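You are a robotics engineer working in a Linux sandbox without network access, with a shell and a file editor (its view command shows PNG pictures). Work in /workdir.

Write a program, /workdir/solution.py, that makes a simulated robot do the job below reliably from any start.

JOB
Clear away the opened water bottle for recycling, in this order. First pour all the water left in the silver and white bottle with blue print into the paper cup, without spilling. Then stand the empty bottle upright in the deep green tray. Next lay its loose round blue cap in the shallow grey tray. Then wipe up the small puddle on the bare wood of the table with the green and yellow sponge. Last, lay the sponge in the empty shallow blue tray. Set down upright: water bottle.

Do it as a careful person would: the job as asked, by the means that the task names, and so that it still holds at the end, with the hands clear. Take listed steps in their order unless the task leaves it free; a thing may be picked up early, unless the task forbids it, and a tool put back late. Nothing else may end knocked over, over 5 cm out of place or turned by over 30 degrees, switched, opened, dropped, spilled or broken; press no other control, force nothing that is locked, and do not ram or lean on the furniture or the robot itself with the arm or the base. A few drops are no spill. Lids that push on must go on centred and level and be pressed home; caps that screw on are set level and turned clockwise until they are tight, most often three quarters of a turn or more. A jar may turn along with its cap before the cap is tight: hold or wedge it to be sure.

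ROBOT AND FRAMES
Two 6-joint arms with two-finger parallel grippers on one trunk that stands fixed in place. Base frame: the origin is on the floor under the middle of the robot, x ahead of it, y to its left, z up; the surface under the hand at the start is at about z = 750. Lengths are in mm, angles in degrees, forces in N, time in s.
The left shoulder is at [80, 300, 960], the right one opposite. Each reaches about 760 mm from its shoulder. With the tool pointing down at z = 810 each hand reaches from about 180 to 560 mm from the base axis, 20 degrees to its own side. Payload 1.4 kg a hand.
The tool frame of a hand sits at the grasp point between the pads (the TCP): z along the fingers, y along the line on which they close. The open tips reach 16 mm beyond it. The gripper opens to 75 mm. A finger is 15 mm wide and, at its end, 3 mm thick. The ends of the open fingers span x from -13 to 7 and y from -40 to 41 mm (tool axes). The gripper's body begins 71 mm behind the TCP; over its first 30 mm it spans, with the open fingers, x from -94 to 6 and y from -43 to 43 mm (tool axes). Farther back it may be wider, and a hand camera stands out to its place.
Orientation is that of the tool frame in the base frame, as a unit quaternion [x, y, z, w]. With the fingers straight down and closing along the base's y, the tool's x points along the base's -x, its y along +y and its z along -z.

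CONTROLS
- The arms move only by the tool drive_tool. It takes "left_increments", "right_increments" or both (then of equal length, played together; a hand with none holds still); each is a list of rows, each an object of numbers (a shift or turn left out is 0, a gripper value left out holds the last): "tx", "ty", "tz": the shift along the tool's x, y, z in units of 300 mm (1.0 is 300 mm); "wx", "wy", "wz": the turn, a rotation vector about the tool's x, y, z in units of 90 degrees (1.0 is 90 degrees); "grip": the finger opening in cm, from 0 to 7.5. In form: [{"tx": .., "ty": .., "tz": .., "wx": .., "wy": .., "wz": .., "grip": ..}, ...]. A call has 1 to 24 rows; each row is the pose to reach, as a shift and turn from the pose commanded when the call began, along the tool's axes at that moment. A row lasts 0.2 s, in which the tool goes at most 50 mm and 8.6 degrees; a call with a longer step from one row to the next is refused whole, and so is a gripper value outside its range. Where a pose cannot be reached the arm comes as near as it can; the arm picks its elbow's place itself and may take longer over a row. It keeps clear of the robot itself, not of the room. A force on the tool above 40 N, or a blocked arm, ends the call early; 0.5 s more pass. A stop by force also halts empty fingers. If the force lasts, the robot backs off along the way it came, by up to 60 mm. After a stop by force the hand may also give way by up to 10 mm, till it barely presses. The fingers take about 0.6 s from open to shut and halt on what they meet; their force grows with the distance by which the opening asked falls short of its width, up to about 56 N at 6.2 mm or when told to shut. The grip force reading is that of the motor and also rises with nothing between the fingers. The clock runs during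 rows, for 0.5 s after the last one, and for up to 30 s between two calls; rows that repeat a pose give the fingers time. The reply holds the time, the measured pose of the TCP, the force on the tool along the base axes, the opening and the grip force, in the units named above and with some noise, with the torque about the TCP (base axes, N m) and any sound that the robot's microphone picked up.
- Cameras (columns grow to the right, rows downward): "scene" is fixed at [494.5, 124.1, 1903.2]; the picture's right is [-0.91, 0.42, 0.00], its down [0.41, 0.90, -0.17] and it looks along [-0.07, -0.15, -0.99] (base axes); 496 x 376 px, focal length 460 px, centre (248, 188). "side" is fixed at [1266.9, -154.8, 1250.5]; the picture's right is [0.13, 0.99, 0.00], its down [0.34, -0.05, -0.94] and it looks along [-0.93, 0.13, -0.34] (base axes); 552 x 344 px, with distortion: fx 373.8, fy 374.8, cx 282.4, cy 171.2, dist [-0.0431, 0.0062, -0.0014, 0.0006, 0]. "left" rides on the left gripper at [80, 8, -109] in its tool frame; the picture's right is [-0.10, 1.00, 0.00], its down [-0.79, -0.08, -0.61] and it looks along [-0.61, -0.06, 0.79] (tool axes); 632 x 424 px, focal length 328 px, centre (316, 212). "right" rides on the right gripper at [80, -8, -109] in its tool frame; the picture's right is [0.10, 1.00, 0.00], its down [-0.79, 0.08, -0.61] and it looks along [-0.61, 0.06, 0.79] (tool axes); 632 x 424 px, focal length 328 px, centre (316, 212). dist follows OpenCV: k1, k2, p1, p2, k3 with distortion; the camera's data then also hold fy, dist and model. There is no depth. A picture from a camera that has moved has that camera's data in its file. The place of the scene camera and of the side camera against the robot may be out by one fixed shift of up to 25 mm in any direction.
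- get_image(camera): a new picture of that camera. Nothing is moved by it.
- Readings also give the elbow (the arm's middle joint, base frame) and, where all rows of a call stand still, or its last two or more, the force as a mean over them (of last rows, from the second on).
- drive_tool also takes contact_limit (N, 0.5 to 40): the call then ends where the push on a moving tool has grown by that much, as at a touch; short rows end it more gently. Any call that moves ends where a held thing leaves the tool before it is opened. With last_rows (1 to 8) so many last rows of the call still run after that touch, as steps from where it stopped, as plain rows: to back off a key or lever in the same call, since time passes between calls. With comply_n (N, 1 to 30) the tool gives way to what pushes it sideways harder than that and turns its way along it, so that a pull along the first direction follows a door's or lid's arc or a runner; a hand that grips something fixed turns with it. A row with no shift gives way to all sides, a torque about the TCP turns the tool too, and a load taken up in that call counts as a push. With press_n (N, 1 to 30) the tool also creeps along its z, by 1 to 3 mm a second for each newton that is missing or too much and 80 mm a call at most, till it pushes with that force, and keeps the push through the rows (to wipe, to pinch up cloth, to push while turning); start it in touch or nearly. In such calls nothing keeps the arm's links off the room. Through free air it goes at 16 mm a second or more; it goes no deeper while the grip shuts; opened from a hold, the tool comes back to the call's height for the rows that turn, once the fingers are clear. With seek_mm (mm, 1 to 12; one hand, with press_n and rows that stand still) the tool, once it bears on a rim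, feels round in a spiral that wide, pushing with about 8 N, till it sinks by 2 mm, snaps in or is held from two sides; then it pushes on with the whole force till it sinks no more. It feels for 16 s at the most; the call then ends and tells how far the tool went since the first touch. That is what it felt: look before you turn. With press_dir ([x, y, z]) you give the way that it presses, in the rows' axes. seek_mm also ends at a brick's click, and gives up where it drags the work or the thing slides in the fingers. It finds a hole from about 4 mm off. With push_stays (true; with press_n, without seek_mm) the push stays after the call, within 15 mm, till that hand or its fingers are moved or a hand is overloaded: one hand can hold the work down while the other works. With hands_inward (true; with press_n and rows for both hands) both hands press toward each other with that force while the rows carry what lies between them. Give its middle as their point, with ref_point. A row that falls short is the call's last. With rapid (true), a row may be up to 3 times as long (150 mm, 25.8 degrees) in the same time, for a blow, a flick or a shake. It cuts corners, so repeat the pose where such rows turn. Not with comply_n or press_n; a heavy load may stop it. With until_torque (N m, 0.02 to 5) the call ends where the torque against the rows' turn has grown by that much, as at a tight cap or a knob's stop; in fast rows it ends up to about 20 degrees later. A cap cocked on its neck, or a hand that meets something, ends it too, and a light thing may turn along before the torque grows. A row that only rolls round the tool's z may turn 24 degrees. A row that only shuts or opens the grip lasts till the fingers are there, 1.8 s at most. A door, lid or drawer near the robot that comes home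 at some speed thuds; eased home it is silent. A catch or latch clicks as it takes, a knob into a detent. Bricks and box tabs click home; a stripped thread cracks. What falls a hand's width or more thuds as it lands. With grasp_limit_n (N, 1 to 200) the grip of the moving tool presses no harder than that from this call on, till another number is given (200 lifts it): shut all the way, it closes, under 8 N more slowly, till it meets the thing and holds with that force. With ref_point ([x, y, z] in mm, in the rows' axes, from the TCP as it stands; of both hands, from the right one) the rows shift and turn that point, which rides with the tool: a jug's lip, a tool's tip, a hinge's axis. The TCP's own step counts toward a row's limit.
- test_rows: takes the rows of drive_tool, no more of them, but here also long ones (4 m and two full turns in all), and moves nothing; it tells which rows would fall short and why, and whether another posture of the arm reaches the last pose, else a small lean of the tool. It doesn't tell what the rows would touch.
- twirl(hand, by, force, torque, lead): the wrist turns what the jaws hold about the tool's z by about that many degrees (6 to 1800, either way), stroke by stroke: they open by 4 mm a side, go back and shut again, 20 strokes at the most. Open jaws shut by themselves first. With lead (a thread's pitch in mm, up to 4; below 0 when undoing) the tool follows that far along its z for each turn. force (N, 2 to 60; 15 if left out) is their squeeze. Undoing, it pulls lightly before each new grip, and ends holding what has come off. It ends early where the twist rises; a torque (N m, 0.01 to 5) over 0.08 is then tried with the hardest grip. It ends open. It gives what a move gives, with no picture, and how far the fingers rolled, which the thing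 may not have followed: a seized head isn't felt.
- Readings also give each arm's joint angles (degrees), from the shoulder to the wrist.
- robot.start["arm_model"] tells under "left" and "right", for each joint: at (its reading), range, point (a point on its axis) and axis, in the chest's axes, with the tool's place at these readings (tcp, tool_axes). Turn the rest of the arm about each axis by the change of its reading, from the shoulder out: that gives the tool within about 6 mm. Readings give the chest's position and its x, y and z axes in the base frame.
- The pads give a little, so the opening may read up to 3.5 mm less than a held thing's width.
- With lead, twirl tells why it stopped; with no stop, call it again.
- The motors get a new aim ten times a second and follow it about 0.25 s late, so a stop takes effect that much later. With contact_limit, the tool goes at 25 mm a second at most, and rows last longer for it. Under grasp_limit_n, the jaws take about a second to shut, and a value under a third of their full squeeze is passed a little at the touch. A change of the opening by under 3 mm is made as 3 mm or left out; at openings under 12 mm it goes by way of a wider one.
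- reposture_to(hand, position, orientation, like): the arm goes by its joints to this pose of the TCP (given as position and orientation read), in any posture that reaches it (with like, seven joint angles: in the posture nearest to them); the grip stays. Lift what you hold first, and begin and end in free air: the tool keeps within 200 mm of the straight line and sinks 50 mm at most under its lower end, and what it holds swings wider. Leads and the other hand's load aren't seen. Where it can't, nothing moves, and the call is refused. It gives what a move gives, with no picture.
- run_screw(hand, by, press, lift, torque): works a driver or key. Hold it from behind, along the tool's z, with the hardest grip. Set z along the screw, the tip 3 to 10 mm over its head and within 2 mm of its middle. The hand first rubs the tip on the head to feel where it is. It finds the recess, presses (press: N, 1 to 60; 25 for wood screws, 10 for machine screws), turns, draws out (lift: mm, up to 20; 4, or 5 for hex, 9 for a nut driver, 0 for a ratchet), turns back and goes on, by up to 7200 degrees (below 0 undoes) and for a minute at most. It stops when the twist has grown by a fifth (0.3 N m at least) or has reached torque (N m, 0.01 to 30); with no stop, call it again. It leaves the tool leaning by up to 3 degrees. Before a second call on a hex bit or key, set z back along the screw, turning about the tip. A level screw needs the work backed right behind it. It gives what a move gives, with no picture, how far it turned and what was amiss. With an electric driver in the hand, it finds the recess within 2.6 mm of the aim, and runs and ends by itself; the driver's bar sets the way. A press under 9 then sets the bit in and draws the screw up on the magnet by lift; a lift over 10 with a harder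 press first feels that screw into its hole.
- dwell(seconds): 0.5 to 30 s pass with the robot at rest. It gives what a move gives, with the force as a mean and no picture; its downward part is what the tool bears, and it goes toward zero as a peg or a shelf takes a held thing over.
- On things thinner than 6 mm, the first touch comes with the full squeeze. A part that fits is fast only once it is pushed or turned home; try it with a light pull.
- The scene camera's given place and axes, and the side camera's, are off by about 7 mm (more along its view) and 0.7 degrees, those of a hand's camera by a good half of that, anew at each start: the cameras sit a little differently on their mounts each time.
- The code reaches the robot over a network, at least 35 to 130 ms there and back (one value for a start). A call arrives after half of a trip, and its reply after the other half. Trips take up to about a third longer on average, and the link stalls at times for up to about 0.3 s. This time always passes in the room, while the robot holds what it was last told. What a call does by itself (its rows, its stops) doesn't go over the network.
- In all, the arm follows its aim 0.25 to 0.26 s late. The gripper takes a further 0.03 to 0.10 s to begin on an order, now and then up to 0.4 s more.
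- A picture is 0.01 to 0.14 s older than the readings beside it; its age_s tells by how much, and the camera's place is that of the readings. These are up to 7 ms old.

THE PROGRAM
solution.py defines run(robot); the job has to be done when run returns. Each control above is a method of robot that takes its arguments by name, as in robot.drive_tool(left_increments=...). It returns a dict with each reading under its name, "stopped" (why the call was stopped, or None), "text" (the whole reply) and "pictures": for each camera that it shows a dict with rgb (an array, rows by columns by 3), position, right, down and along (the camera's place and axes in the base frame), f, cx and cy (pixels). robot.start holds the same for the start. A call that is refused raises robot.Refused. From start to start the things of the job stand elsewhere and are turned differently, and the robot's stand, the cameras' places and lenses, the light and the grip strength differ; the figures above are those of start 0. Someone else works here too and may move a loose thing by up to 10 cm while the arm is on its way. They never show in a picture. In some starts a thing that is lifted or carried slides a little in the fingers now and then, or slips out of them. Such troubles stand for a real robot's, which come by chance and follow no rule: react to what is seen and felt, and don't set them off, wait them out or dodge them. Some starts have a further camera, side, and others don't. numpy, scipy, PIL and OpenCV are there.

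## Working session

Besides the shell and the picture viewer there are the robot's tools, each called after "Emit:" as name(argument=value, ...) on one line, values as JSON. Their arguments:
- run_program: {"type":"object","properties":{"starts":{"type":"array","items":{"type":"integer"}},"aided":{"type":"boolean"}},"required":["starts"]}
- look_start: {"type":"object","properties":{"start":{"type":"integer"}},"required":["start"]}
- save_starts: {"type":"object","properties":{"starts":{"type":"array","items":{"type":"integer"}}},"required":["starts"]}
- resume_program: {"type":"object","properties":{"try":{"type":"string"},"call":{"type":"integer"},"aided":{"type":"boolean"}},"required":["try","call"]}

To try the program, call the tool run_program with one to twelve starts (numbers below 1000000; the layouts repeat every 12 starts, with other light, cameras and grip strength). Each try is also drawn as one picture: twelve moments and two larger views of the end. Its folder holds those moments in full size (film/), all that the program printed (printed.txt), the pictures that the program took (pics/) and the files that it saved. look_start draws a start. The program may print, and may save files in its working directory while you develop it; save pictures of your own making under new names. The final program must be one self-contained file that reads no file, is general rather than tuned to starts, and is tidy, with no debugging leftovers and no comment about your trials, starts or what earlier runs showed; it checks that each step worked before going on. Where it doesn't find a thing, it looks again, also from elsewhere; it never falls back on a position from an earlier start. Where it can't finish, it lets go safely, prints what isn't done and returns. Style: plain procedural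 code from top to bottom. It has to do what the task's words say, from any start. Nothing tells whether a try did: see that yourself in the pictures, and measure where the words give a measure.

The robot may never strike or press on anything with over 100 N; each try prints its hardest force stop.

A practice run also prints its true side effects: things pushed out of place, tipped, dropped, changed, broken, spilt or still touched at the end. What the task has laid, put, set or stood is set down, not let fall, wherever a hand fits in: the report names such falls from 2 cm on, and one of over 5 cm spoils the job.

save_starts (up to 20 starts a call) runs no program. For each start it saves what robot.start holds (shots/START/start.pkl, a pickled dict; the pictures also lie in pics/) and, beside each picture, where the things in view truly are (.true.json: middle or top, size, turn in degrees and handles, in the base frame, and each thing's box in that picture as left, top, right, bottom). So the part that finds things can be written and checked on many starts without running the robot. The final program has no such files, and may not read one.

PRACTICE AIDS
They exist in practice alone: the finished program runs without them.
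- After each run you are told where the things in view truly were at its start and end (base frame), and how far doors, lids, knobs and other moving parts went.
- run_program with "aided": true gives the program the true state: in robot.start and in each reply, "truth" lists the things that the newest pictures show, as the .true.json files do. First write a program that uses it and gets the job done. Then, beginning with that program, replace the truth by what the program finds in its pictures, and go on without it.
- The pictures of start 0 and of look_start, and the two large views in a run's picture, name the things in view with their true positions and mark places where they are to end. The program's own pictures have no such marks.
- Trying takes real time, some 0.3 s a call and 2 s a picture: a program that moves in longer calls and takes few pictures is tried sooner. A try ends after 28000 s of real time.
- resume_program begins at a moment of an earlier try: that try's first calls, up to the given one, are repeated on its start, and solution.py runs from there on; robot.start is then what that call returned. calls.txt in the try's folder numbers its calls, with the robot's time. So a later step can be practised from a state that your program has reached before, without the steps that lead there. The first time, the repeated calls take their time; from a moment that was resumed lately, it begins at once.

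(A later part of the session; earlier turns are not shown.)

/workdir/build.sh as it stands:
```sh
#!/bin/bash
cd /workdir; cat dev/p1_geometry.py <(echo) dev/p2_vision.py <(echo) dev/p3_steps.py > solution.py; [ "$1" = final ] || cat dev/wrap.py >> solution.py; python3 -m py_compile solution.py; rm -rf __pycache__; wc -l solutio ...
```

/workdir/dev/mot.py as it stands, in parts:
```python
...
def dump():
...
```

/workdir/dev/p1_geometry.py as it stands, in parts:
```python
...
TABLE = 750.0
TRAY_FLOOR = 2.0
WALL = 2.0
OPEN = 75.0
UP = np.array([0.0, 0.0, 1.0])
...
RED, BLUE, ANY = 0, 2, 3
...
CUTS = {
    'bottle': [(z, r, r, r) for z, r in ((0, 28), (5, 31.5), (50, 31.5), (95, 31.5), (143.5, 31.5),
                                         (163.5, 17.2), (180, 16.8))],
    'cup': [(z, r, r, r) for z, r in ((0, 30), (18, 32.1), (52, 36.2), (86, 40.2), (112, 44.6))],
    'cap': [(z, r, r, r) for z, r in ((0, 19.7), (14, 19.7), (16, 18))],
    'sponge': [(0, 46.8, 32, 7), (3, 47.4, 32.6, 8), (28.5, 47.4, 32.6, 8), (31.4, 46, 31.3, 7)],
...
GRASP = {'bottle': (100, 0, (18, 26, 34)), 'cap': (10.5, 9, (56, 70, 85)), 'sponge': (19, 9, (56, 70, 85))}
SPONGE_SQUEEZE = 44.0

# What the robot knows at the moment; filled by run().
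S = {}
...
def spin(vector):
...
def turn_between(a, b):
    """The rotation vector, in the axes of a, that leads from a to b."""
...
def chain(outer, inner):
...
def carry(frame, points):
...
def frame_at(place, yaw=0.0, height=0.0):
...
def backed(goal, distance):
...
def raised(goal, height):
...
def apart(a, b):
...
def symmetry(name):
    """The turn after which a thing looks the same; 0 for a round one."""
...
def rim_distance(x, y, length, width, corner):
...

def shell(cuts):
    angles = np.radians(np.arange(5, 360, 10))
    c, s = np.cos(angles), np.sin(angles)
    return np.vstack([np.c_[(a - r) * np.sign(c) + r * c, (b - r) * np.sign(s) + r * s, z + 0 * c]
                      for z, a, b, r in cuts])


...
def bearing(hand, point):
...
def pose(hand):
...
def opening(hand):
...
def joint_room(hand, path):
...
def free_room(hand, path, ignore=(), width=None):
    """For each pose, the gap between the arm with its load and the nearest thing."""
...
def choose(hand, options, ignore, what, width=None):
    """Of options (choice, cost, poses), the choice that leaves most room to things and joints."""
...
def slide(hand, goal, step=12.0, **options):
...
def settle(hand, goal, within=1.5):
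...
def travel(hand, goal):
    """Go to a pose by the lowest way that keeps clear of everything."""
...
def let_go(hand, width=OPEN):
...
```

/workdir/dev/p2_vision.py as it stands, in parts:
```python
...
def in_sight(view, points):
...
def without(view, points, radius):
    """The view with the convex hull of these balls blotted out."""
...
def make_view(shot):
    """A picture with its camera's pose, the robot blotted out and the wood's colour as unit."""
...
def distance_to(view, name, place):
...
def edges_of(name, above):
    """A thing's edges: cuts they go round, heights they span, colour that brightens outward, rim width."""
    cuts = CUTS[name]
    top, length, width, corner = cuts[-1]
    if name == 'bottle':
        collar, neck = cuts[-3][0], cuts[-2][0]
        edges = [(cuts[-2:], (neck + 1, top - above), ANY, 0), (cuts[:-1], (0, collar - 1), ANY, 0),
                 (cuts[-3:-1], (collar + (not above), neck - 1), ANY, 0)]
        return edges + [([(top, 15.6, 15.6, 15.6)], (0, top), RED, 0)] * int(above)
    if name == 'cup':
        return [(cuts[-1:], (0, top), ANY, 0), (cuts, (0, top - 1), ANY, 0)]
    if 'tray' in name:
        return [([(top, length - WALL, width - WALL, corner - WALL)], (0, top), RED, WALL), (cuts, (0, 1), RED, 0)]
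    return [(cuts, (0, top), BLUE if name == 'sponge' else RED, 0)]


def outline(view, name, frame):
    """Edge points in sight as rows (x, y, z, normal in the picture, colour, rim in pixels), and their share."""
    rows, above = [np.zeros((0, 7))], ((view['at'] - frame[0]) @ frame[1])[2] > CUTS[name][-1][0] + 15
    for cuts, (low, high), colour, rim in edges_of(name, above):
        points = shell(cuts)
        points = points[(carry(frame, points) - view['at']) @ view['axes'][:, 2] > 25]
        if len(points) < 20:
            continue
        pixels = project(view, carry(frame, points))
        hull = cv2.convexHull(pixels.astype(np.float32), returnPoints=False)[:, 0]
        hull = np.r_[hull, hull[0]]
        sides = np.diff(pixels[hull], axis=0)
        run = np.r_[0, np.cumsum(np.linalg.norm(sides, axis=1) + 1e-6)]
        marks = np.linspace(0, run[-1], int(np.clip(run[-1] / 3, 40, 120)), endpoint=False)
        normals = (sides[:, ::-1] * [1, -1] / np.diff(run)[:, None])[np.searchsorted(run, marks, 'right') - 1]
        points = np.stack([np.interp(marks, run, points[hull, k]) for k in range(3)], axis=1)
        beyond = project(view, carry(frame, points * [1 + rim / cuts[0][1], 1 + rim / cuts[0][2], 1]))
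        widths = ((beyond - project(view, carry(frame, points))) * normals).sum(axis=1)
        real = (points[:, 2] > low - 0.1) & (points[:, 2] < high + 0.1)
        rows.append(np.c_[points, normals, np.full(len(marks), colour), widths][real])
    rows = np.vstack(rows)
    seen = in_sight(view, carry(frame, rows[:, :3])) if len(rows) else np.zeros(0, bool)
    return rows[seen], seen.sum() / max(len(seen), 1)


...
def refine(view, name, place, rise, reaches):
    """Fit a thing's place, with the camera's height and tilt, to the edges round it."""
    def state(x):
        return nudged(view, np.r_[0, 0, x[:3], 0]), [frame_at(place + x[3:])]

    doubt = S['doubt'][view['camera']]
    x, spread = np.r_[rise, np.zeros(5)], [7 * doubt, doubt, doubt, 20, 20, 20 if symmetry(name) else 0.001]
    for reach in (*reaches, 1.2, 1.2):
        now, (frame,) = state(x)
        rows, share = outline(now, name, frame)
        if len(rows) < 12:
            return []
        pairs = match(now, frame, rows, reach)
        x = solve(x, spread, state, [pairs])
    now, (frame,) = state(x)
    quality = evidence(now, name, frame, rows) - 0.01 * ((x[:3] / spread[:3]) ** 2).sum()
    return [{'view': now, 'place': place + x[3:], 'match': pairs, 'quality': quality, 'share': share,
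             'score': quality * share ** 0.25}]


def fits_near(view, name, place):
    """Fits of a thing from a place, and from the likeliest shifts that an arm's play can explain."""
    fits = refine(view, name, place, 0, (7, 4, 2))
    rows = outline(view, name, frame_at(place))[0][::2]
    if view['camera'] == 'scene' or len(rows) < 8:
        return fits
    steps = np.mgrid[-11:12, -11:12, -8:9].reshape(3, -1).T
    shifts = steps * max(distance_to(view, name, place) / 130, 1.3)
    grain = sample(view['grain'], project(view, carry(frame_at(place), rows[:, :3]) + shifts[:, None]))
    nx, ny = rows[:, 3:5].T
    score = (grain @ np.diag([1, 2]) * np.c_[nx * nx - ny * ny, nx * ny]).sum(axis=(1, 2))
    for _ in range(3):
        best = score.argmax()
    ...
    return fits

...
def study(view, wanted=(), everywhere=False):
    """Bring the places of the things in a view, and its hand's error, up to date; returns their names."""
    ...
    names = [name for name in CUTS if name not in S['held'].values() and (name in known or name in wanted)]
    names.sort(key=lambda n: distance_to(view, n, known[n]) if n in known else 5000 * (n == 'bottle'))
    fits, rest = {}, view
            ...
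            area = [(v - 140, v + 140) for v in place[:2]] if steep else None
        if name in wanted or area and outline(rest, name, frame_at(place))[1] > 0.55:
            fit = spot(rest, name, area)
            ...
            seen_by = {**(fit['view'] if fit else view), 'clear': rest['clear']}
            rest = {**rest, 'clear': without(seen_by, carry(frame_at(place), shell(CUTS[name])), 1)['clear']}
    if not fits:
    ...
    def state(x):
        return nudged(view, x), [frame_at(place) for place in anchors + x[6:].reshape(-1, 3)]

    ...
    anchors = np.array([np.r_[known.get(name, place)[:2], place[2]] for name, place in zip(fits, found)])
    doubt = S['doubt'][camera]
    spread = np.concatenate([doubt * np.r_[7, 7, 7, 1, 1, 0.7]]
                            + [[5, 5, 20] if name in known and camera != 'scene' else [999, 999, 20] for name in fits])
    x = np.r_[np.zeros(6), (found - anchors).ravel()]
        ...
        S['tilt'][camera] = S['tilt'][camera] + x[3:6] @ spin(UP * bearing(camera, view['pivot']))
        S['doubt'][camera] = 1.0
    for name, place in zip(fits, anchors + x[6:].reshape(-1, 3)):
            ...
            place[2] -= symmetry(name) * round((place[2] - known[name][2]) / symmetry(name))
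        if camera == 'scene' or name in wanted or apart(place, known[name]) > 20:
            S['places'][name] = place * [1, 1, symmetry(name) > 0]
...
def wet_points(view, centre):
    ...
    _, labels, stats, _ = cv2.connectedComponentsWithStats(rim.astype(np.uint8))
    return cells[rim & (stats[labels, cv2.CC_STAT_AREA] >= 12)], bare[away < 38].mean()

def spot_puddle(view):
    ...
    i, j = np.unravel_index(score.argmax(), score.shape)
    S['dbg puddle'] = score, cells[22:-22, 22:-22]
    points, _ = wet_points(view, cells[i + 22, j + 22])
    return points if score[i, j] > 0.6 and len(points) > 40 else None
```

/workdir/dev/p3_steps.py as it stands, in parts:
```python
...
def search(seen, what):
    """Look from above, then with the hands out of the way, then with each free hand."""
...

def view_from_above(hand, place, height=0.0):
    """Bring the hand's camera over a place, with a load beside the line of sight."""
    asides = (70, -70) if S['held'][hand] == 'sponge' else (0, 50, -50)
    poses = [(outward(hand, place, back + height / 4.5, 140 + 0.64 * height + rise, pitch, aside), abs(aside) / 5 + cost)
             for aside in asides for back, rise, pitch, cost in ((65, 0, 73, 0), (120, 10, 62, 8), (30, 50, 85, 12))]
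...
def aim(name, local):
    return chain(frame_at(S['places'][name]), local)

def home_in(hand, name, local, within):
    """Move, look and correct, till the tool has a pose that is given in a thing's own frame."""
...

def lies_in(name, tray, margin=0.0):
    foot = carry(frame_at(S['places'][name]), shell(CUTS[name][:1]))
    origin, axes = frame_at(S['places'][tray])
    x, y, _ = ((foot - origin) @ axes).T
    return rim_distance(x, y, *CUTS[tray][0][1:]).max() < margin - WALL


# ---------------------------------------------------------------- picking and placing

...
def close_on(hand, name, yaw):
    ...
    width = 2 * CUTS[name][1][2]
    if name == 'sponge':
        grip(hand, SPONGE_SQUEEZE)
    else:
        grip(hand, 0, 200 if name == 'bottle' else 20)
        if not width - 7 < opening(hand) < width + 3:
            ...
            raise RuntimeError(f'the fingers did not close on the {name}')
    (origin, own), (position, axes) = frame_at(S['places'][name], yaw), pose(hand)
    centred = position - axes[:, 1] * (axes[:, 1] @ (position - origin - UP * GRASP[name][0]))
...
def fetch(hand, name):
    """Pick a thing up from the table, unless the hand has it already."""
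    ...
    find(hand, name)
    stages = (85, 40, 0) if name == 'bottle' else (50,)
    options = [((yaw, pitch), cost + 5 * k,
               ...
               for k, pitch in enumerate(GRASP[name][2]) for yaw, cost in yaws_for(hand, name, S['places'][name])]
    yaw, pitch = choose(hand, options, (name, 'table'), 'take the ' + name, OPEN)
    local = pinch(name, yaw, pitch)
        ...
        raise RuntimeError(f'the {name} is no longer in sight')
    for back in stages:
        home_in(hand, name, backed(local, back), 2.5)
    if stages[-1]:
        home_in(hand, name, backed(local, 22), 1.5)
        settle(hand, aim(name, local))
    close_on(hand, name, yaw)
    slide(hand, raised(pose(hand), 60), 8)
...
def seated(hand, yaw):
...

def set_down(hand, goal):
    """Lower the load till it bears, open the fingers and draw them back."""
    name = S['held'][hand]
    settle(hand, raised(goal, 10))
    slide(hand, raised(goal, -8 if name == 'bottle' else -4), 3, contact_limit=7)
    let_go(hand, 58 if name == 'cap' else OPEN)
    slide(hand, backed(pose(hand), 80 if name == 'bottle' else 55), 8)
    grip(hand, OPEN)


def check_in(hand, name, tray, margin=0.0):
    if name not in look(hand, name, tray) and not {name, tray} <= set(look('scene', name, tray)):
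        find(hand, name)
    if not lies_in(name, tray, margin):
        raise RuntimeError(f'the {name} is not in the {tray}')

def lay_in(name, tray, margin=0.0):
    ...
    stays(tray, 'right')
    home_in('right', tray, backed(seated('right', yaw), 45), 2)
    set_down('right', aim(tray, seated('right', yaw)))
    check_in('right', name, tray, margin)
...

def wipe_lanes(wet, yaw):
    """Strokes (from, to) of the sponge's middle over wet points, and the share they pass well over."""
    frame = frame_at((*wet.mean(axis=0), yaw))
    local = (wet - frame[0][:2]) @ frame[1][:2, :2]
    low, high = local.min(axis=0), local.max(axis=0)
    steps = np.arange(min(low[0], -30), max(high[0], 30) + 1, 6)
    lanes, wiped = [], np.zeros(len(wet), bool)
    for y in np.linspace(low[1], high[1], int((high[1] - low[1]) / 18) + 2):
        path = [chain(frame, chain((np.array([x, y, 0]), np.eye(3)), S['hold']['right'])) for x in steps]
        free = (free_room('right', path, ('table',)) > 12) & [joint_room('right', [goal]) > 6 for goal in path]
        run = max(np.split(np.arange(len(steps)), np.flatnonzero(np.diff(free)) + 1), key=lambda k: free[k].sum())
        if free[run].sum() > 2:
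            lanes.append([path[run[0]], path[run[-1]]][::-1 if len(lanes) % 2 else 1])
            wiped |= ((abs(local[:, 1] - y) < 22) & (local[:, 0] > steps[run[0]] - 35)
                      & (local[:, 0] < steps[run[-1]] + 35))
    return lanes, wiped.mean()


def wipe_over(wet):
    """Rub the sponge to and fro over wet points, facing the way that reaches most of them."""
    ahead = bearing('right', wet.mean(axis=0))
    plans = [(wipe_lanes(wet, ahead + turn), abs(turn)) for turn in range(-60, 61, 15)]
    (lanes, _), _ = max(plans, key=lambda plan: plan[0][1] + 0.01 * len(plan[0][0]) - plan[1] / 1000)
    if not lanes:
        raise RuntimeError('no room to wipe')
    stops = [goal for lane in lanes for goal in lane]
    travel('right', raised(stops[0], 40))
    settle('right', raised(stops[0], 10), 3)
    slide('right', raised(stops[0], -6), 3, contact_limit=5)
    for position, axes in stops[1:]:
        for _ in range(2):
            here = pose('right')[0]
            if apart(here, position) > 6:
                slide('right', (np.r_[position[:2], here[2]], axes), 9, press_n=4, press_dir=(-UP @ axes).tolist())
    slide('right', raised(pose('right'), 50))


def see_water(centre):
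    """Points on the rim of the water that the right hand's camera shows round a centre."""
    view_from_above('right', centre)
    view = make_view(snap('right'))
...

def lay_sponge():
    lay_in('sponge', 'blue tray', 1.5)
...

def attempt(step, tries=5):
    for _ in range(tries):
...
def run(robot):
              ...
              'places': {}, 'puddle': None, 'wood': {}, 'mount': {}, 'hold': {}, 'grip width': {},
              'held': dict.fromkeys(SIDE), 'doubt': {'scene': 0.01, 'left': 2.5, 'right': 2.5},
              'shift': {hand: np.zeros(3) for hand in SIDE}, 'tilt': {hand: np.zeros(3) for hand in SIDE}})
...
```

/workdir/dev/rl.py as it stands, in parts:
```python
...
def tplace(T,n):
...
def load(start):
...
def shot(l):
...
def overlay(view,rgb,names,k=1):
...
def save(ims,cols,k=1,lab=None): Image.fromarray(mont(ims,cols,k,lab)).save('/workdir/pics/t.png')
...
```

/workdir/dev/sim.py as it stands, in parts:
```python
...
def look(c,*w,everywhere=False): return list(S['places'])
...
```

```bash
cd /workdir && cat dev/sim.py; cat mont.py; cat py; ls dev; ls runs
```

```text
"""kinematic dry run with perfect sight"""
import sys,pickle,time
from mont import log
exec(''.join(open(f'/workdir/dev/{f}.py').read() for f in ('p1_geometry','p2_vision','p3_steps')))
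import gt,tvis
np.set_printoptions(linewidth=220,suppress=True,precision=1)
import os
if not os.path.exists('/workdir/dev/layouts.pkl'):
    pickle.dump([({n:tvis.tplace(log(f'005_start{s+12}')[-1][4],n) for n in CUTS},log(f'005_start{s+12}')[0][3]) for s in range(12)],open('/workdir/dev/layouts.pkl','wb'))
LAY=pickle.load(open('/workdir/dev/layouts.pkl','rb'))
PUD=[(550,-174),(550,-76),(502,-131),(552,-177),(549,-72),(550,-130),(549,-174),(499,-126),(547,-80),(501,-125),(547,-76),(502,-76)]
class Fake:
    class Refused(Exception): pass
    def __init__(s,r): s.start=s.r=dict(r); s.rows=0; s.gap={}; s.room=99
    def dwell(s,seconds): return s.r
    def drive_tool(s,**a):
        h='left' if 'left_increments' in a else 'right'; r=dict(s.r); p=np.array(r[h+'_position']); R=Rotation.from_quat(r[h+'_orientation']).as_matrix(); q,Q=p,R; path=[]
        for row in a[h+'_increments']:
            n=p+R@[300*row.get(k,0) for k in('tx','ty','tz')]; N=R@spin([90*row.get(k,0) for k in('wx','wy','wz')])
            if np.linalg.norm(n-q)>50 or np.linalg.norm(turn_between(Q,N))>8.6: raise s.Refused('step')
            q,Q=n,N; s.rows+=1; path.append((q,Q))
            if 'grip' in row: r[h+'_grip_width']=row['grip']*10 or (61.4 if h=='left' else 38.6)
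        r[h+'_position']=q; r[h+'_orientation']=Rotation.from_matrix(Q).as_quat(); r['stopped']=None; s.r=r
        import traceback; st=[f.name for f in traceback.extract_stack()]; step=st[st.index('attempt')+1] if 'attempt' in st else 'end'
        ign={'lay_cap':('cap','grey tray'),'wipe':('sponge',),'lay_sponge':('blue tray',),'pour':('bottle',),'stand_bottle':('bottle','green tray')}.get(step,()) if 'travel' not in st else ()
        g=free_room(h,path,ign+('table',)).min(); k=step+('T' if 'travel' in st else ''); s.gap[k]=min(s.gap.get(k,99),g); s.room=min(s.room,joint_room(h,path))
        if S['held'][h]=='bottle' and 'travel' in st: s.gap['tilt']=max(s.gap.get('tilt',0),max(np.degrees(np.arccos(min(1,(R@S['hold'][h][1].T)[2,2]))) for p,R in path))
        return r
def look(c,*w,everywhere=False): return list(S['places'])
def snap(c): return None
def make_view(s): return None
def study(*a): return []
def find_mount(*a): S['places']=S['places'] or {k:v.copy() for k,v in PL.items()}
def note_puddle(c): S['puddle']=shell([(0,36,36,36)])[:,:2]+PU; return True
def wet_points(v,c): return np.zeros((0,2)),1
_wl=wipe_lanes
def wipe_lanes(w,y):
    r=_wl(w,y); S['cover']=max(S.get('cover',0),r[1]); return r
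rng=np.random.default_rng(int(sys.argv[2]) if len(sys.argv)>2 else 0)
for s in range(12):
    PL={k:v.astype(float) for k,v in LAY[s][0].items()}; PU=np.array(PUD[s]); note=''
    while sys.argv[1]!='0':
        n=rng.choice(list(CUTS)); a=rng.uniform(0,6.3); p=PL[n]+[*(rng.uniform(40,100)*np.array([np.cos(a),np.sin(a)])),0]; rad=lambda n:np.hypot(*CUTS[n][-1][1:3]) if symmetry(n) else CUTS[n][-2][1]
        if 350<p[0]<620 and all(apart(p,PL[m])>rad(n)+rad(m)+10 for m in CUTS if m!=n) and apart(p,PU)>rad(n)+40: PL[n]=p; note=f'{n}{p[:2]}'; break
    S.clear(); r=Fake(LAY[s][1]); t=time.time(); run(r)
    print(s,note,'rows',r.rows,'room',round(r.room),{k:round(v) for k,v in r.gap.items() if v<25},'cover',round(S.get('cover',0),2),round(time.time()-t))
import sys, pickle, numpy as np, cv2
from PIL import Image
def mont(imgs, cols, scale=1.0, labels=None):
    h=max(i.shape[0] for i in imgs); w=max(i.shape[1] for i in imgs)
    rows=(len(imgs)+cols-1)//cols
    H,W=int(h*scale),int(w*scale)
    out=np.zeros((rows*H,cols*W,3),np.uint8)
    for k,i in enumerate(imgs):
        j=cv2.resize(i,None,fx=scale,fy=scale,interpolation=cv2.INTER_CUBIC if scale>1 else cv2.INTER_AREA)[:H,:W].copy()
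        if labels: cv2.putText(j,str(labels[k]),(4,18),0,0.6,(255,0,255),2)
        out[(k//cols)*H:(k//cols)*H+j.shape[0],(k%cols)*W:(k%cols)*W+j.shape[1]]=j
    return out
def load(s): return pickle.load(open(f'/workdir/shots/{s}/start.pkl','rb'))
def log(run): return pickle.load(open(f'/workdir/runs/{run}/log.pkl','rb'))
def gam(x,g=0.6): return (255*(x/255.)**g).astype(np.uint8)
import json
def truth(s):
    T={}
    for c in ('scene','left','right','side'):
        try: t=json.load(open(f'/workdir/shots/{s}/pics/000_{c}.true.json'))
        except: continue
        for x in t['things']:
            if 'centre' in x: T[x['name']]=x
    return T
#!/bin/bash
PYTHONPATH=$PYTHONPATH:/workdir:/workdir/dev OMP_NUM_THREADS=1 OPENBLAS_NUM_THREADS=1 exec python3 "$@"
all.sh
camerr.py
e1.py
e2.py
e3.py
errmodel.py
fingerfit.py
fit0.py
gt.py
kin.py
layouts.pkl
mot.py
ov.py
p1_geometry.py
p2_vision.py
p3_steps.py
reach.py
reach2.py
rl.py
sim.py
tfind.py
tips.py
tp.py
tq.py
tv2.py
tvis.py
vis.py
wrap.py
002_start0
003_start0
004_start0
005_start12
005_start13
005_start14
005_start15
005_start16
005_start17
005_start18
005_start19
005_start20
005_start21
005_start22
005_start23
006_start24
```

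```bash
cd /workdir && rm -f pics/t.png && ./py dev/rl.py 3 0.8 24:8,17,42,54,57,58,61,65,66
```

```text
(no output)
```

View /workdir/pics/t.png

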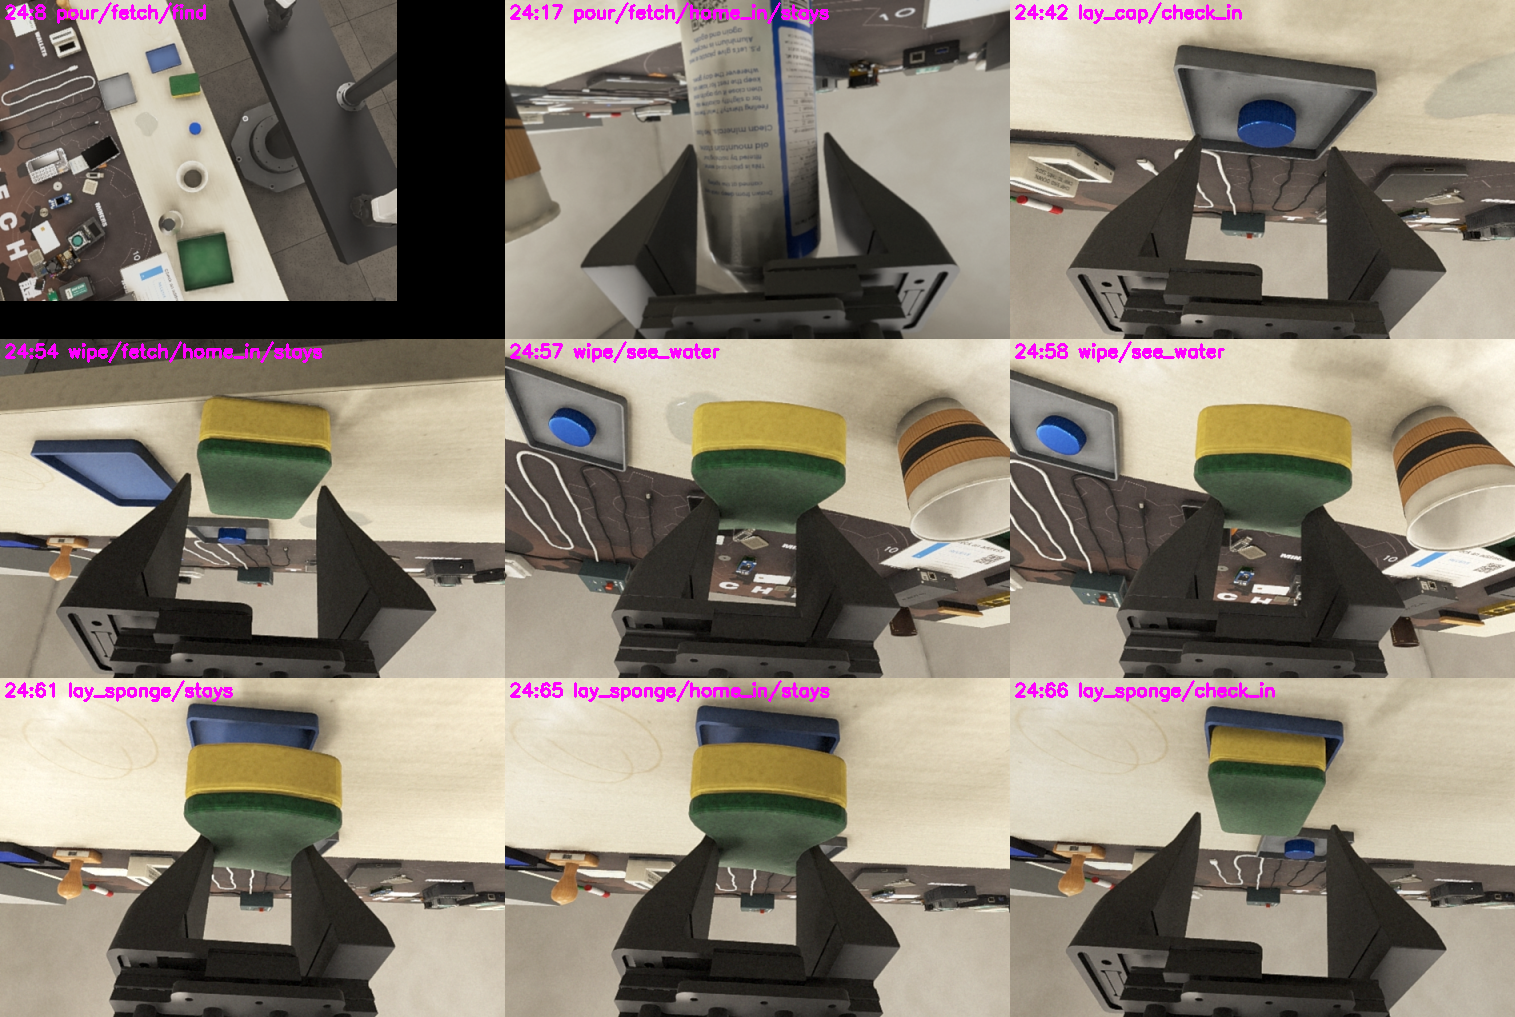

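```bash
cd /workdir && cat > /tmp/ed.py <<'EOF'
import re
def sub(path, pairs):
    s=open(path).read()
    for a,b in pairs:
        assert s.count(a)==1,(s.count(a),a)
        s=s.replace(a,b)
    open(path,'w').write(s)
EOF
cp /tmp/ed.py dev/ed.py
cat > /tmp/e.py <<'EOF'
from ed import sub
sub('dev/p1_geometry.py',[
("""def shell(cuts):""","""def beyond_rim(tray, points):
    origin, axes = frame_at(S['places'][tray])
    local = (points - origin) @ axes
    return rim_distance(local[..., 0], local[..., 1], *CUTS[tray][0][1:]) + WALL


def tray_under(name, place):
    trays = [tray for tray in S['places'] if 'tray' in tray and 'tray' not in name]
    return next((tray for tray in trays if beyond_rim(tray, frame_at(place)[0]) < 0), None)


def frame_of(name, place):
    return frame_at(place, 0, TRAY_FLOOR if tray_under(name, place) else 0)


def shell(cuts):"""),
("SPONGE_SQUEEZE = 44.0\n","SPONGE_SQUEEZE = 44.0\nSPONGE_SEAM = 26.0\n"),
])
sub('dev/p2_vision.py',[
("""    return [(cuts, (0, top), BLUE if name == 'sponge' else RED, 0)]
""","""    if name == 'sponge':
        return [(cuts, (0, top), BLUE, 0), ([(SPONGE_SEAM, *cuts[-2][1:]), cuts[-1]], (0, SPONGE_SEAM), RED, 0)]
    return [(cuts, (0, top), RED, 0)]
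"""),
("""    seen = in_sight(view, carry(frame, rows[:, :3])) if len(rows) else np.zeros(0, bool)
    return rows[seen], seen.sum() / max(len(seen), 1)
""","""    if len(rows) == 0:
        return rows, 0.0
    points, tray = carry(frame, rows[:, :3]), tray_under(name, frame[0])
    seen = in_sight(view, points)
    if tray:
        sunk = (TABLE + CUTS[tray][-1][0] + 2 - points[:, 2]) / (view['at'][2] - points[:, 2])
        seen &= (sunk < 0) | (beyond_rim(tray, points + sunk[:, None] * (view['at'] - points)) < -3)
    return rows[seen], seen.mean()
"""),
("[frame_at(place + x[3:])]","[frame_of(name, place + x[3:])]"),
("""    doubt = S['doubt'][view['camera']]
    x, spread = np.r_[rise, np.zeros(5)], [7 * doubt, doubt, doubt, 20, 20, 20 if symmetry(name) else 0.001]
""","""    play, tilt = S['doubt'][view['camera']]
    x, spread = np.r_[rise, np.zeros(5)], [play, tilt, tilt, 20, 20, 20 if symmetry(name) else 0.001]
"""),
("rows = outline(view, name, frame_at(place))[0][::2]","rows = outline(view, name, frame_of(name, place))[0][::2]"),
("carry(frame_at(place), rows[:, :3]) + shifts","carry(frame_of(name, place), rows[:, :3]) + shifts"),
("names.sort(key=lambda n: distance_to(view, n, known[n]) if n in known else 5000 * (n == 'bottle'))",
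 "names.sort(key=lambda n: distance_to(view, n, known[n]) + 2000 * ('tray' in n) if n in known else 5000 * (n == 'bottle'))"),
("outline(rest, name, frame_at(place))[1] > 0.55","outline(rest, name, frame_of(name, place))[1] > 0.55"),
("without(seen_by, carry(frame_at(place), shell(CUTS[name])), 1)","without(seen_by, carry(frame_of(name, place), shell(CUTS[name])), 0.5)"),
("[frame_at(place) for place in anchors + x[6:].reshape(-1, 3)]","[frame_of(*pair) for pair in zip(fits, anchors + x[6:].reshape(-1, 3))]"),
("""    doubt = S['doubt'][camera]
    spread = np.concatenate([doubt * np.r_[7, 7, 7, 1, 1, 0.7]]
""","""    spread = np.concatenate([np.repeat(S['doubt'][camera], 3) * [1, 1, 1, 1, 1, 0.7]]
"""),
("S['doubt'][camera] = 1.0","S['doubt'][camera] = (6, 0.6)"),
("    S['dbg puddle'] = score, cells[22:-22, 22:-22]\n",""),
("score[i, j] > 0.6 and","score[i, j] > 1.1 and"),
])
EOF
./py /tmp/e.py && cat > dev/t1.py <<'EOF'
from rl import *
import rl,time
L=load(24); ims=[];lab=[]
for i,w in ((26,('bottle','green tray')),(42,('cap','grey tray')),(43,('cap','grey tray')),(66,('sponge','blue tray')),(67,('sponge','blue tray')),(69,('sponge','blue tray'))):
    l=L[i]; s=shot(l); t=time.time(); v=make_view(s); f=study(v,w)
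    print(i,f,[(n,S['places'][n]-tplace(l['truth'],n)) for n in w],round(time.time()-t,1), beyond_rim(w[1],carry(frame_at(S['places'][w[0]]),shell(CUTS[w[0]][:1]))).max())
    ims.append(overlay(v,s[1]['rgb'],f)); lab.append(i)
save(ims,3,0.85,lab)
EOF
rm -f pics/t.png; ./py dev/t1.py
```

```text
26 ['bottle', 'green tray'] [('bottle', array([ -7.4, -19.7,   0. ])), ('green tray', array([ -6.3, -19.4, 179.4]))] 0.1 -42.14543965663914
42 ['cap', 'grey tray'] [('cap', array([ -4.1, -21.6,   0. ])), ('grey tray', array([  -5. ,  -22. , -179.2]))] 0.2 -27.442500447853963
43 ['bottle', 'cup', 'sponge', 'green tray', 'grey tray'] [('cap', array([ -2.6, -21.6,   0. ])), ('grey tray', array([ -11.9,  -19.9, -180. ]))] 0.4 -18.876767911149756
66 ['sponge', 'blue tray'] [('sponge', array([ -18.9,  -21.4, -180.2])), ('blue tray', array([ -17.3,  -21.9, -179. ]))] 0.9 -2.0446917467050056
67 ['bottle', 'cup', 'cap', 'sponge', 'green tray', 'grey tray'] [('sponge', array([ -10.9,  -21.4, -180.9])), ('blue tray', array([ -19.3,  -21.9, -178.8]))] 0.4 7.473146301995193
69 ['sponge', 'cap', 'blue tray', 'grey tray'] [('sponge', array([ -14.8,  -20.8, -179.8])), ('blue tray', array([ -14.6,  -19.4, -179.3]))] 0.3 -0.2429297085366784
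```

View /workdir/pics/t.png

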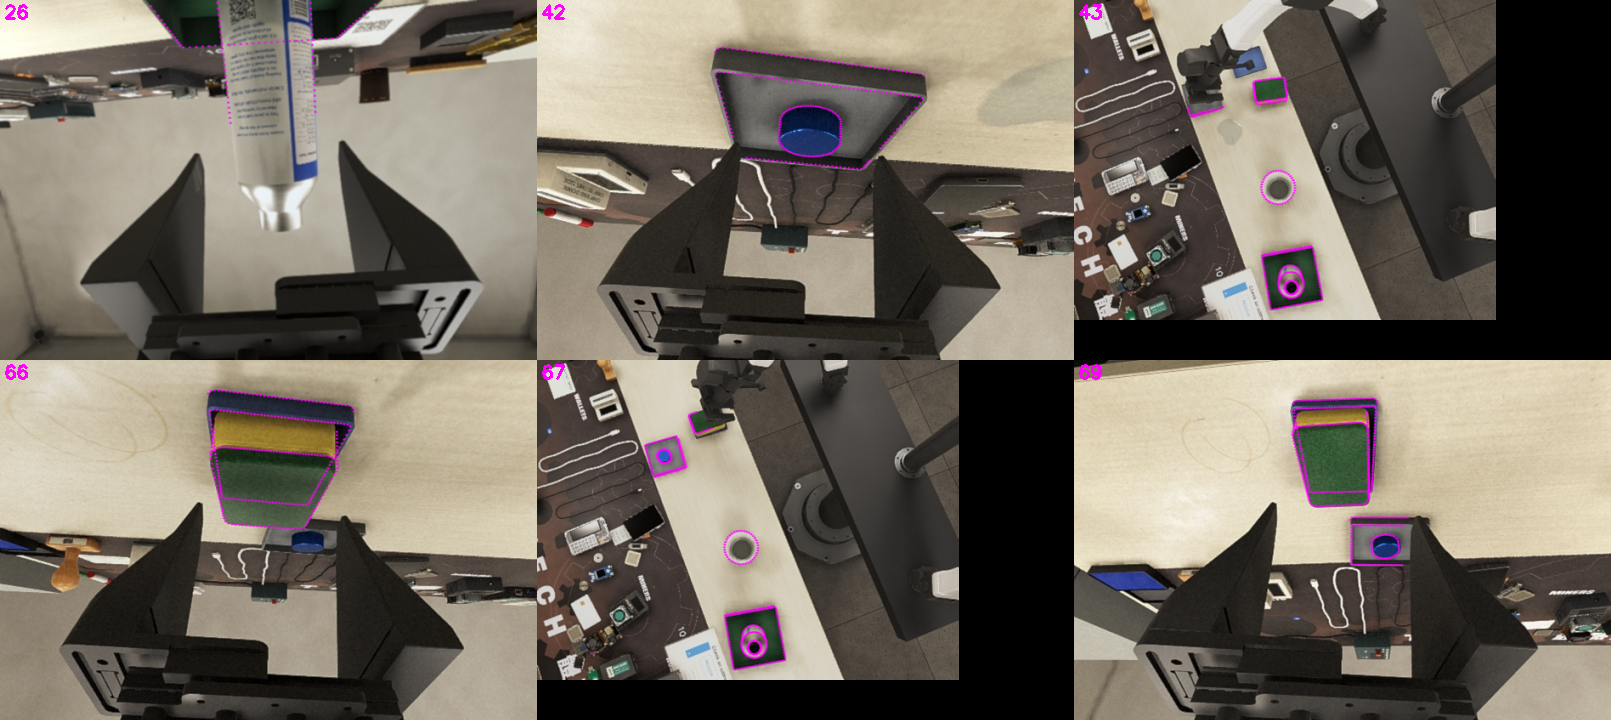

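```bash
cd /workdir && cat > /tmp/e.py <<'EOF'
from ed import sub
s=open('dev/p3_steps.py').read()
def cut(a,b): return s[s.index(a):s.index(b)]
sub('dev/p2_vision.py',[
("if camera == 'scene' or name in wanted or apart(place, known[name]) > 20:","if name in wanted or apart(place, known[name]) > 20 or camera == 'scene' and fits[name]['share'] > 0.6:"),
("bare[away < 38].mean()","bare[away < 30].mean()"),
])
sub('dev/p3_steps.py',[
("""def view_from_above(hand, place, height=0.0):
    \"\"\"Bring the hand's camera over a place, with a load beside the line of sight.\"\"\"
    asides = (70, -70) if S['held'][hand] == 'sponge' else (0, 50, -50)
""","""def view_from_above(hand, place, height=0.0, sides=(1, -1)):
    \"\"\"Bring the hand's camera over a place, with a load beside the line of sight.\"\"\"
    asides = [120 * side for side in sides] if S['held'][hand] == 'sponge' else (0, 50, -50)
"""),
("return chain(frame_at(S['places'][name]), local)","return chain(frame_of(name, S['places'][name]), local)"),
(cut("def lies_in","# ---------------------------------------------------------------- picking"),
"""def lies_in(name, tray, margin=0.0):
    return beyond_rim(tray, aim(name, (np.zeros(3), np.eye(3)))[0] + shell(CUTS[name][:1]) @ frame_at(S['places'][name])[1].T).max() < margin


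"""),
("(origin, own), (position, axes) = frame_at(S['places'][name], yaw), pose(hand)","(origin, own), (position, axes) = aim(name, (np.zeros(3), spin(UP * yaw))), pose(hand)"),
("yaw, pitch = choose(hand, options, (name, 'table'), 'take the ' + name, OPEN)",
 "ignore = (name, 'table', tray_under(name, S['places'][name]))\n    yaw, pitch = choose(hand, options, ignore, 'take the ' + name, OPEN)"),
("""    for back in stages:
        home_in(hand, name, backed(local, back), 2.5)
    if stages[-1]:
        home_in(hand, name, backed(local, 22), 1.5)
        settle(hand, aim(name, local))
""","""    for back in stages:
        home_in(hand, name, backed(local, back), 5 if back > 45 else 2.5)
    settle(hand, aim(name, local), 2)
"""),
("stages = (85, 40, 0) if name == 'bottle' else (50,)","stages = (85, 40, 0) if name == 'bottle' else (50, 24)"),
(cut("def set_down","def check_in"),
"""def set_down(hand, goal):
    \"\"\"Lower the load onto its place, open the fingers and draw them clear.\"\"\"
    name = S['held'][hand]
    settle(hand, raised(goal, 14), 1.5 if name == 'sponge' else 4)
    slide(hand, raised(goal, -8 if name == 'bottle' else 2), 3, contact_limit=7)
    if name != 'bottle' and pose(hand)[0][2] > goal[0][2] + 4:
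        slide(hand, raised(goal, 2), 3, contact_limit=7)
    let_go(hand, 58 if name == 'cap' else OPEN)
    if name != 'bottle':
        slide(hand, raised(pose(hand), 28), 6)
    slide(hand, backed(goal, 80 if name == 'bottle' else 60), 8)
    grip(hand, OPEN)


"""),
("    home_in('right', tray, backed(seated('right', yaw), 45), 2)\n","    home_in('right', tray, backed(seated('right', yaw), 45), 3 if name == 'sponge' else 6)\n"),
(cut("def wipe_lanes","def lay_sponge"),
'''def wipe_lanes(wet, yaw):
    """Strokes (from, to) that draw the sponge back over wet points, and the share they pass over."""
    frame = frame_at((*wet.mean(axis=0), yaw))
    local = (wet - frame[0][:2]) @ frame[1][:2, :2]
    low, high = local.min(axis=0), local.max(axis=0)
    steps = np.arange(high[0] - 26, min(low[0], high[0] - 70) - 40, -6)
    inset = min(14, (high[1] - low[1]) / 2 - 5)
    lanes, wiped = [], np.zeros(len(wet), bool)
    for y in np.linspace(low[1] + inset, high[1] - inset, int((high[1] - low[1]) / 50) + 2):
        path = [chain(frame, chain((np.array([x, y, 0]), np.eye(3)), S['hold']['right'])) for x in steps]
        free = (free_room('right', path, ('table',)) > 12) & [joint_room('right', [goal]) > 6 for goal in path]
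        run = max(np.split(np.arange(len(steps)), np.flatnonzero(np.diff(free)) + 1), key=lambda k: free[k].sum())
        if free[run].sum() > 7:
            lanes.append((path[run[0]], path[run[-1]]))
            wiped |= ((abs(local[:, 1] - y) < 26) & (local[:, 0] < steps[run[0]] + 35)
                      & (local[:, 0] > steps[run[-1]] - 10))
    return lanes, wiped.mean()


def wipe_over(wet):
    """Draw the sponge over wet points lane by lane; pushed, it would dig in and bend the wrist."""
    ahead = bearing('right', wet.mean(axis=0))
    plans = [(wipe_lanes(wet, ahead + turn), abs(turn)) for turn in range(-60, 61, 15)]
    (lanes, _), _ = max(plans, key=lambda plan: plan[0][1] + 0.01 * len(plan[0][0]) - plan[1] / 1000)
    if not lanes:
        raise RuntimeError('no room to wipe')
    for first, (position, axes) in lanes:
        travel('right', raised(first, 35))
        settle('right', raised(first, 12), 4)
        slide('right', raised(first, -4), 3)
        slide('right', (np.r_[position[:2], pose('right')[0][2]], axes), 6, press_n=3, press_dir=(-UP @ axes).tolist())
        slide('right', raised(pose('right'), 55))


def see_water(centre):
    """Points on the rim of the water that the right hand's camera shows round a centre."""
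    for sides in ((1, -1), (-1,), (1,)):
        view_from_above('right', centre, 0, sides)
        view = make_view(snap('right'))
        study(view)
        points, share = wet_points(view, centre)
        if share > 0.85:
            return points
    raise RuntimeError('the place of the puddle is hidden')


def wipe():
    """Wipe till the puddle is gone."""
    if S['puddle'] is None:
        search(note_puddle, 'puddle')
    fetch('right', 'sponge')
    look('scene')
    centre = S['puddle'].mean(axis=0)
    wet = see_water(centre)
    if len(wet) < 40:
        wet = S['puddle']
    for _ in range(3):
        wipe_over(wet)
        wet = see_water(centre)
        if len(wet) == 0:
            return
    raise RuntimeError('some water is left')


'''),
("'doubt': {'scene': 0.01, 'left': 2.5, 'right': 2.5}","'doubt': {'scene': (0.1, 0.01), 'left': (18, 2.5), 'right': (18, 2.5)}"),
("def attempt(step, tries=5):","def attempt(step, tries=4):"),
])
sub('dev/p3_steps.py',[("""    return beyond_rim(tray, aim(name, (np.zeros(3), np.eye(3)))[0] + shell(CUTS[name][:1]) @ frame_at(S['places'][name])[1].T).max() < margin
""","""    return beyond_rim(tray, carry(frame_at(S['places'][name]), shell(CUTS[name][:1]))).max() < margin
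""")])
EOF
./py /tmp/e.py
cat > dev/wrap.py <<'EOF'

# ---- development logging
import pickle as _pk, time as _tm, traceback as _tb
_LOG=[]; _T={}; _N=[0]; _OUT=[]; _EXTRA=True
np.set_printoptions(linewidth=220,suppress=True,precision=1)
def _p(*a): _OUT.append(' '.join(str(x) for x in a))
_print=print
def print(*a): _p('***',*a); _print('call',_N[0],*[str(x)[:140] for x in a])
def _who():
    return '/'.join(f.name for f in _tb.extract_stack() if f.name in _SHOW)
_SHOW='prepare pour stand_bottle lay_cap wipe lay_sponge fetch find search home_in set_down check_in wipe_over see_water settle travel withdraw park stays check_load put_aside'.split()
class _Robot:
    def __init__(s,r): s.r=r; s.start=r.start; s.Refused=r.Refused
    def __getattr__(s,k):
        def f(**a):
            _N[0]+=1; r=getattr(s.r,k)(**a)
            if r.get('truth'): _T.update({t['name']:{**t,'n':_N[0]} for t in r['truth'] if 'centre' in t})
            if k=='drive_tool':
                h='left' if 'left_increments' in a else 'right'
                x=[l for l in r['text'].split('\n') if any(w in l for w in ('sound','hear','slid','slip'))]
                if r['stopped'] or x: _p('   !',_N[0],h,(r['stopped'] or '')[:170],*x)
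            return r
        return f
_snap,_study,_drive,_grip,_run,_wet=snap,study,drive,grip,run,wet_points
def snap(camera,tag=''):
    s=_snap(camera); pic=dict(s[1]); pic['rgb']=cv2.imencode('.png',pic['rgb'])[1]
    _LOG.append({'n':_N[0],'who':_who()+tag,'camera':camera,'pic':pic,'readings':{k:v for k,v in S['readings'].items() if k not in('pictures','text','truth')},'truth':dict(_T),
      'S':_pk.loads(_pk.dumps({k:v for k,v in S.items() if k not in('robot','readings')}))})
    return s
def study(view,wanted=(),everywhere=False):
    old=dict(S['places']); c=view['camera']; sh=S['shift'].get(c,0)*1
    f=_study(view,wanted,everywhere)
    mv=[f'MOVED {n}{(S["places"][n]-old[n])}' for n in old if n in S['places'] and apart(old[n],S['places'][n])>12]
    _p('  look',len(_LOG)-1,_who(),c,'+'.join(wanted) if len(wanted)<4 else 'all','->',','.join(n[:5] for n in f),'MISS' if set(wanted)-set(f) else '',*(('d',S['shift'][c]-sh,'tilt',S['tilt'][c]) if c!='scene' else ()),*mv)
    return f
def wet_points(view,centre):
    r=_wet(view,centre); _p('  wet',view['camera'],len(r[0]),round(r[1],2),*((r[0].mean(axis=0),np.ptp(r[0],axis=0)) if len(r[0]) else ())); return r
def drive(hand,path,**o):
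    try: _drive(hand,path,**o)
    finally:
        p,R=pose(hand); r=S['readings']; _p(' go',_N[0],_who(),hand,len(path),'t',r['time_s'],'at',p,'err',p-path[-1][0],round(np.linalg.norm(turn_between(R,path[-1][1])),1),'F',r[hand+'_wrist_force'],'w',opening(hand))
        if _EXTRA and S['held'][hand] and len(path)>4:
            snap(hand,'+x'); _p('  xpic',len(_LOG)-1)
            if _who()=='pour': snap('right','+x')
def grip(hand,width,force=200):
    _grip(hand,width,force); _p(' grip',_N[0],hand,width,'->',opening(hand),S['readings'][hand+'_finger_force'])
    if _EXTRA and width<50: snap(hand,'+grip'); _p('  xpic',len(_LOG)-1)
def run(robot):
    try: _run(_Robot(robot))
    except Exception: _p(_tb.format_exc()); _print(_tb.format_exc()[-600:])
    finally:
        try: snap('scene')
        except Exception: pass
        _pk.dump(_LOG,open('log.pkl','wb')); open('dev.txt','w').write('\n'.join(_OUT))
EOF
./build.sh && ./py dev/sim.py 0
```

```text
1209 solution.py
0  rows 643 room 1 {'pour': 13, 'tilt': 11, 'wipe': 20, 'lay_sponge': -11} cover 1.0 1
1  rows 678 room 4 {'pour': 22, 'tilt': 4, 'lay_cap': 24, 'lay_sponge': -11} cover 1.0 1
2  rows 640 room 4 {'pour': 22, 'tilt': 14, 'wipe': 12, 'lay_sponge': -11} cover 0.94 1
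3  rows 664 room 3 {'pour': 17, 'tilt': 3, 'wipe': 13, 'lay_sponge': -11} cover 1.0 1
4  rows 670 room 2 {'pour': 22, 'tilt': 12, 'wipe': 19, 'lay_sponge': -11} cover 1.0 1
5  rows 665 room 3 {'pour': 17, 'tilt': 0, 'wipe': 12, 'lay_sponge': -11} cover 1.0 1
6  rows 664 room 3 {'pour': 17, 'tilt': 2, 'lay_sponge': -11} cover 1.0 1
7  rows 646 room 4 {'pour': 17, 'tilt': 0, 'lay_cap': 22, 'wipe': 12, 'lay_sponge': -11} cover 1.0 1
8  rows 637 room 2 {'pour': 22, 'tilt': 9, 'wipe': 16, 'lay_sponge': -11} cover 0.78 1
9  rows 646 room 4 {'pour': 22, 'tilt': 12, 'wipe': 12, 'lay_sponge': -11} cover 1.0 1
10  rows 647 room 4 {'pour': 22, 'tilt': 8, 'wipe': 12, 'lay_sponge': -11} cover 1.0 1
11  rows 652 room 4 {'pour': 22, 'tilt': 8, 'lay_sponge': -11} cover 1.0 1
```

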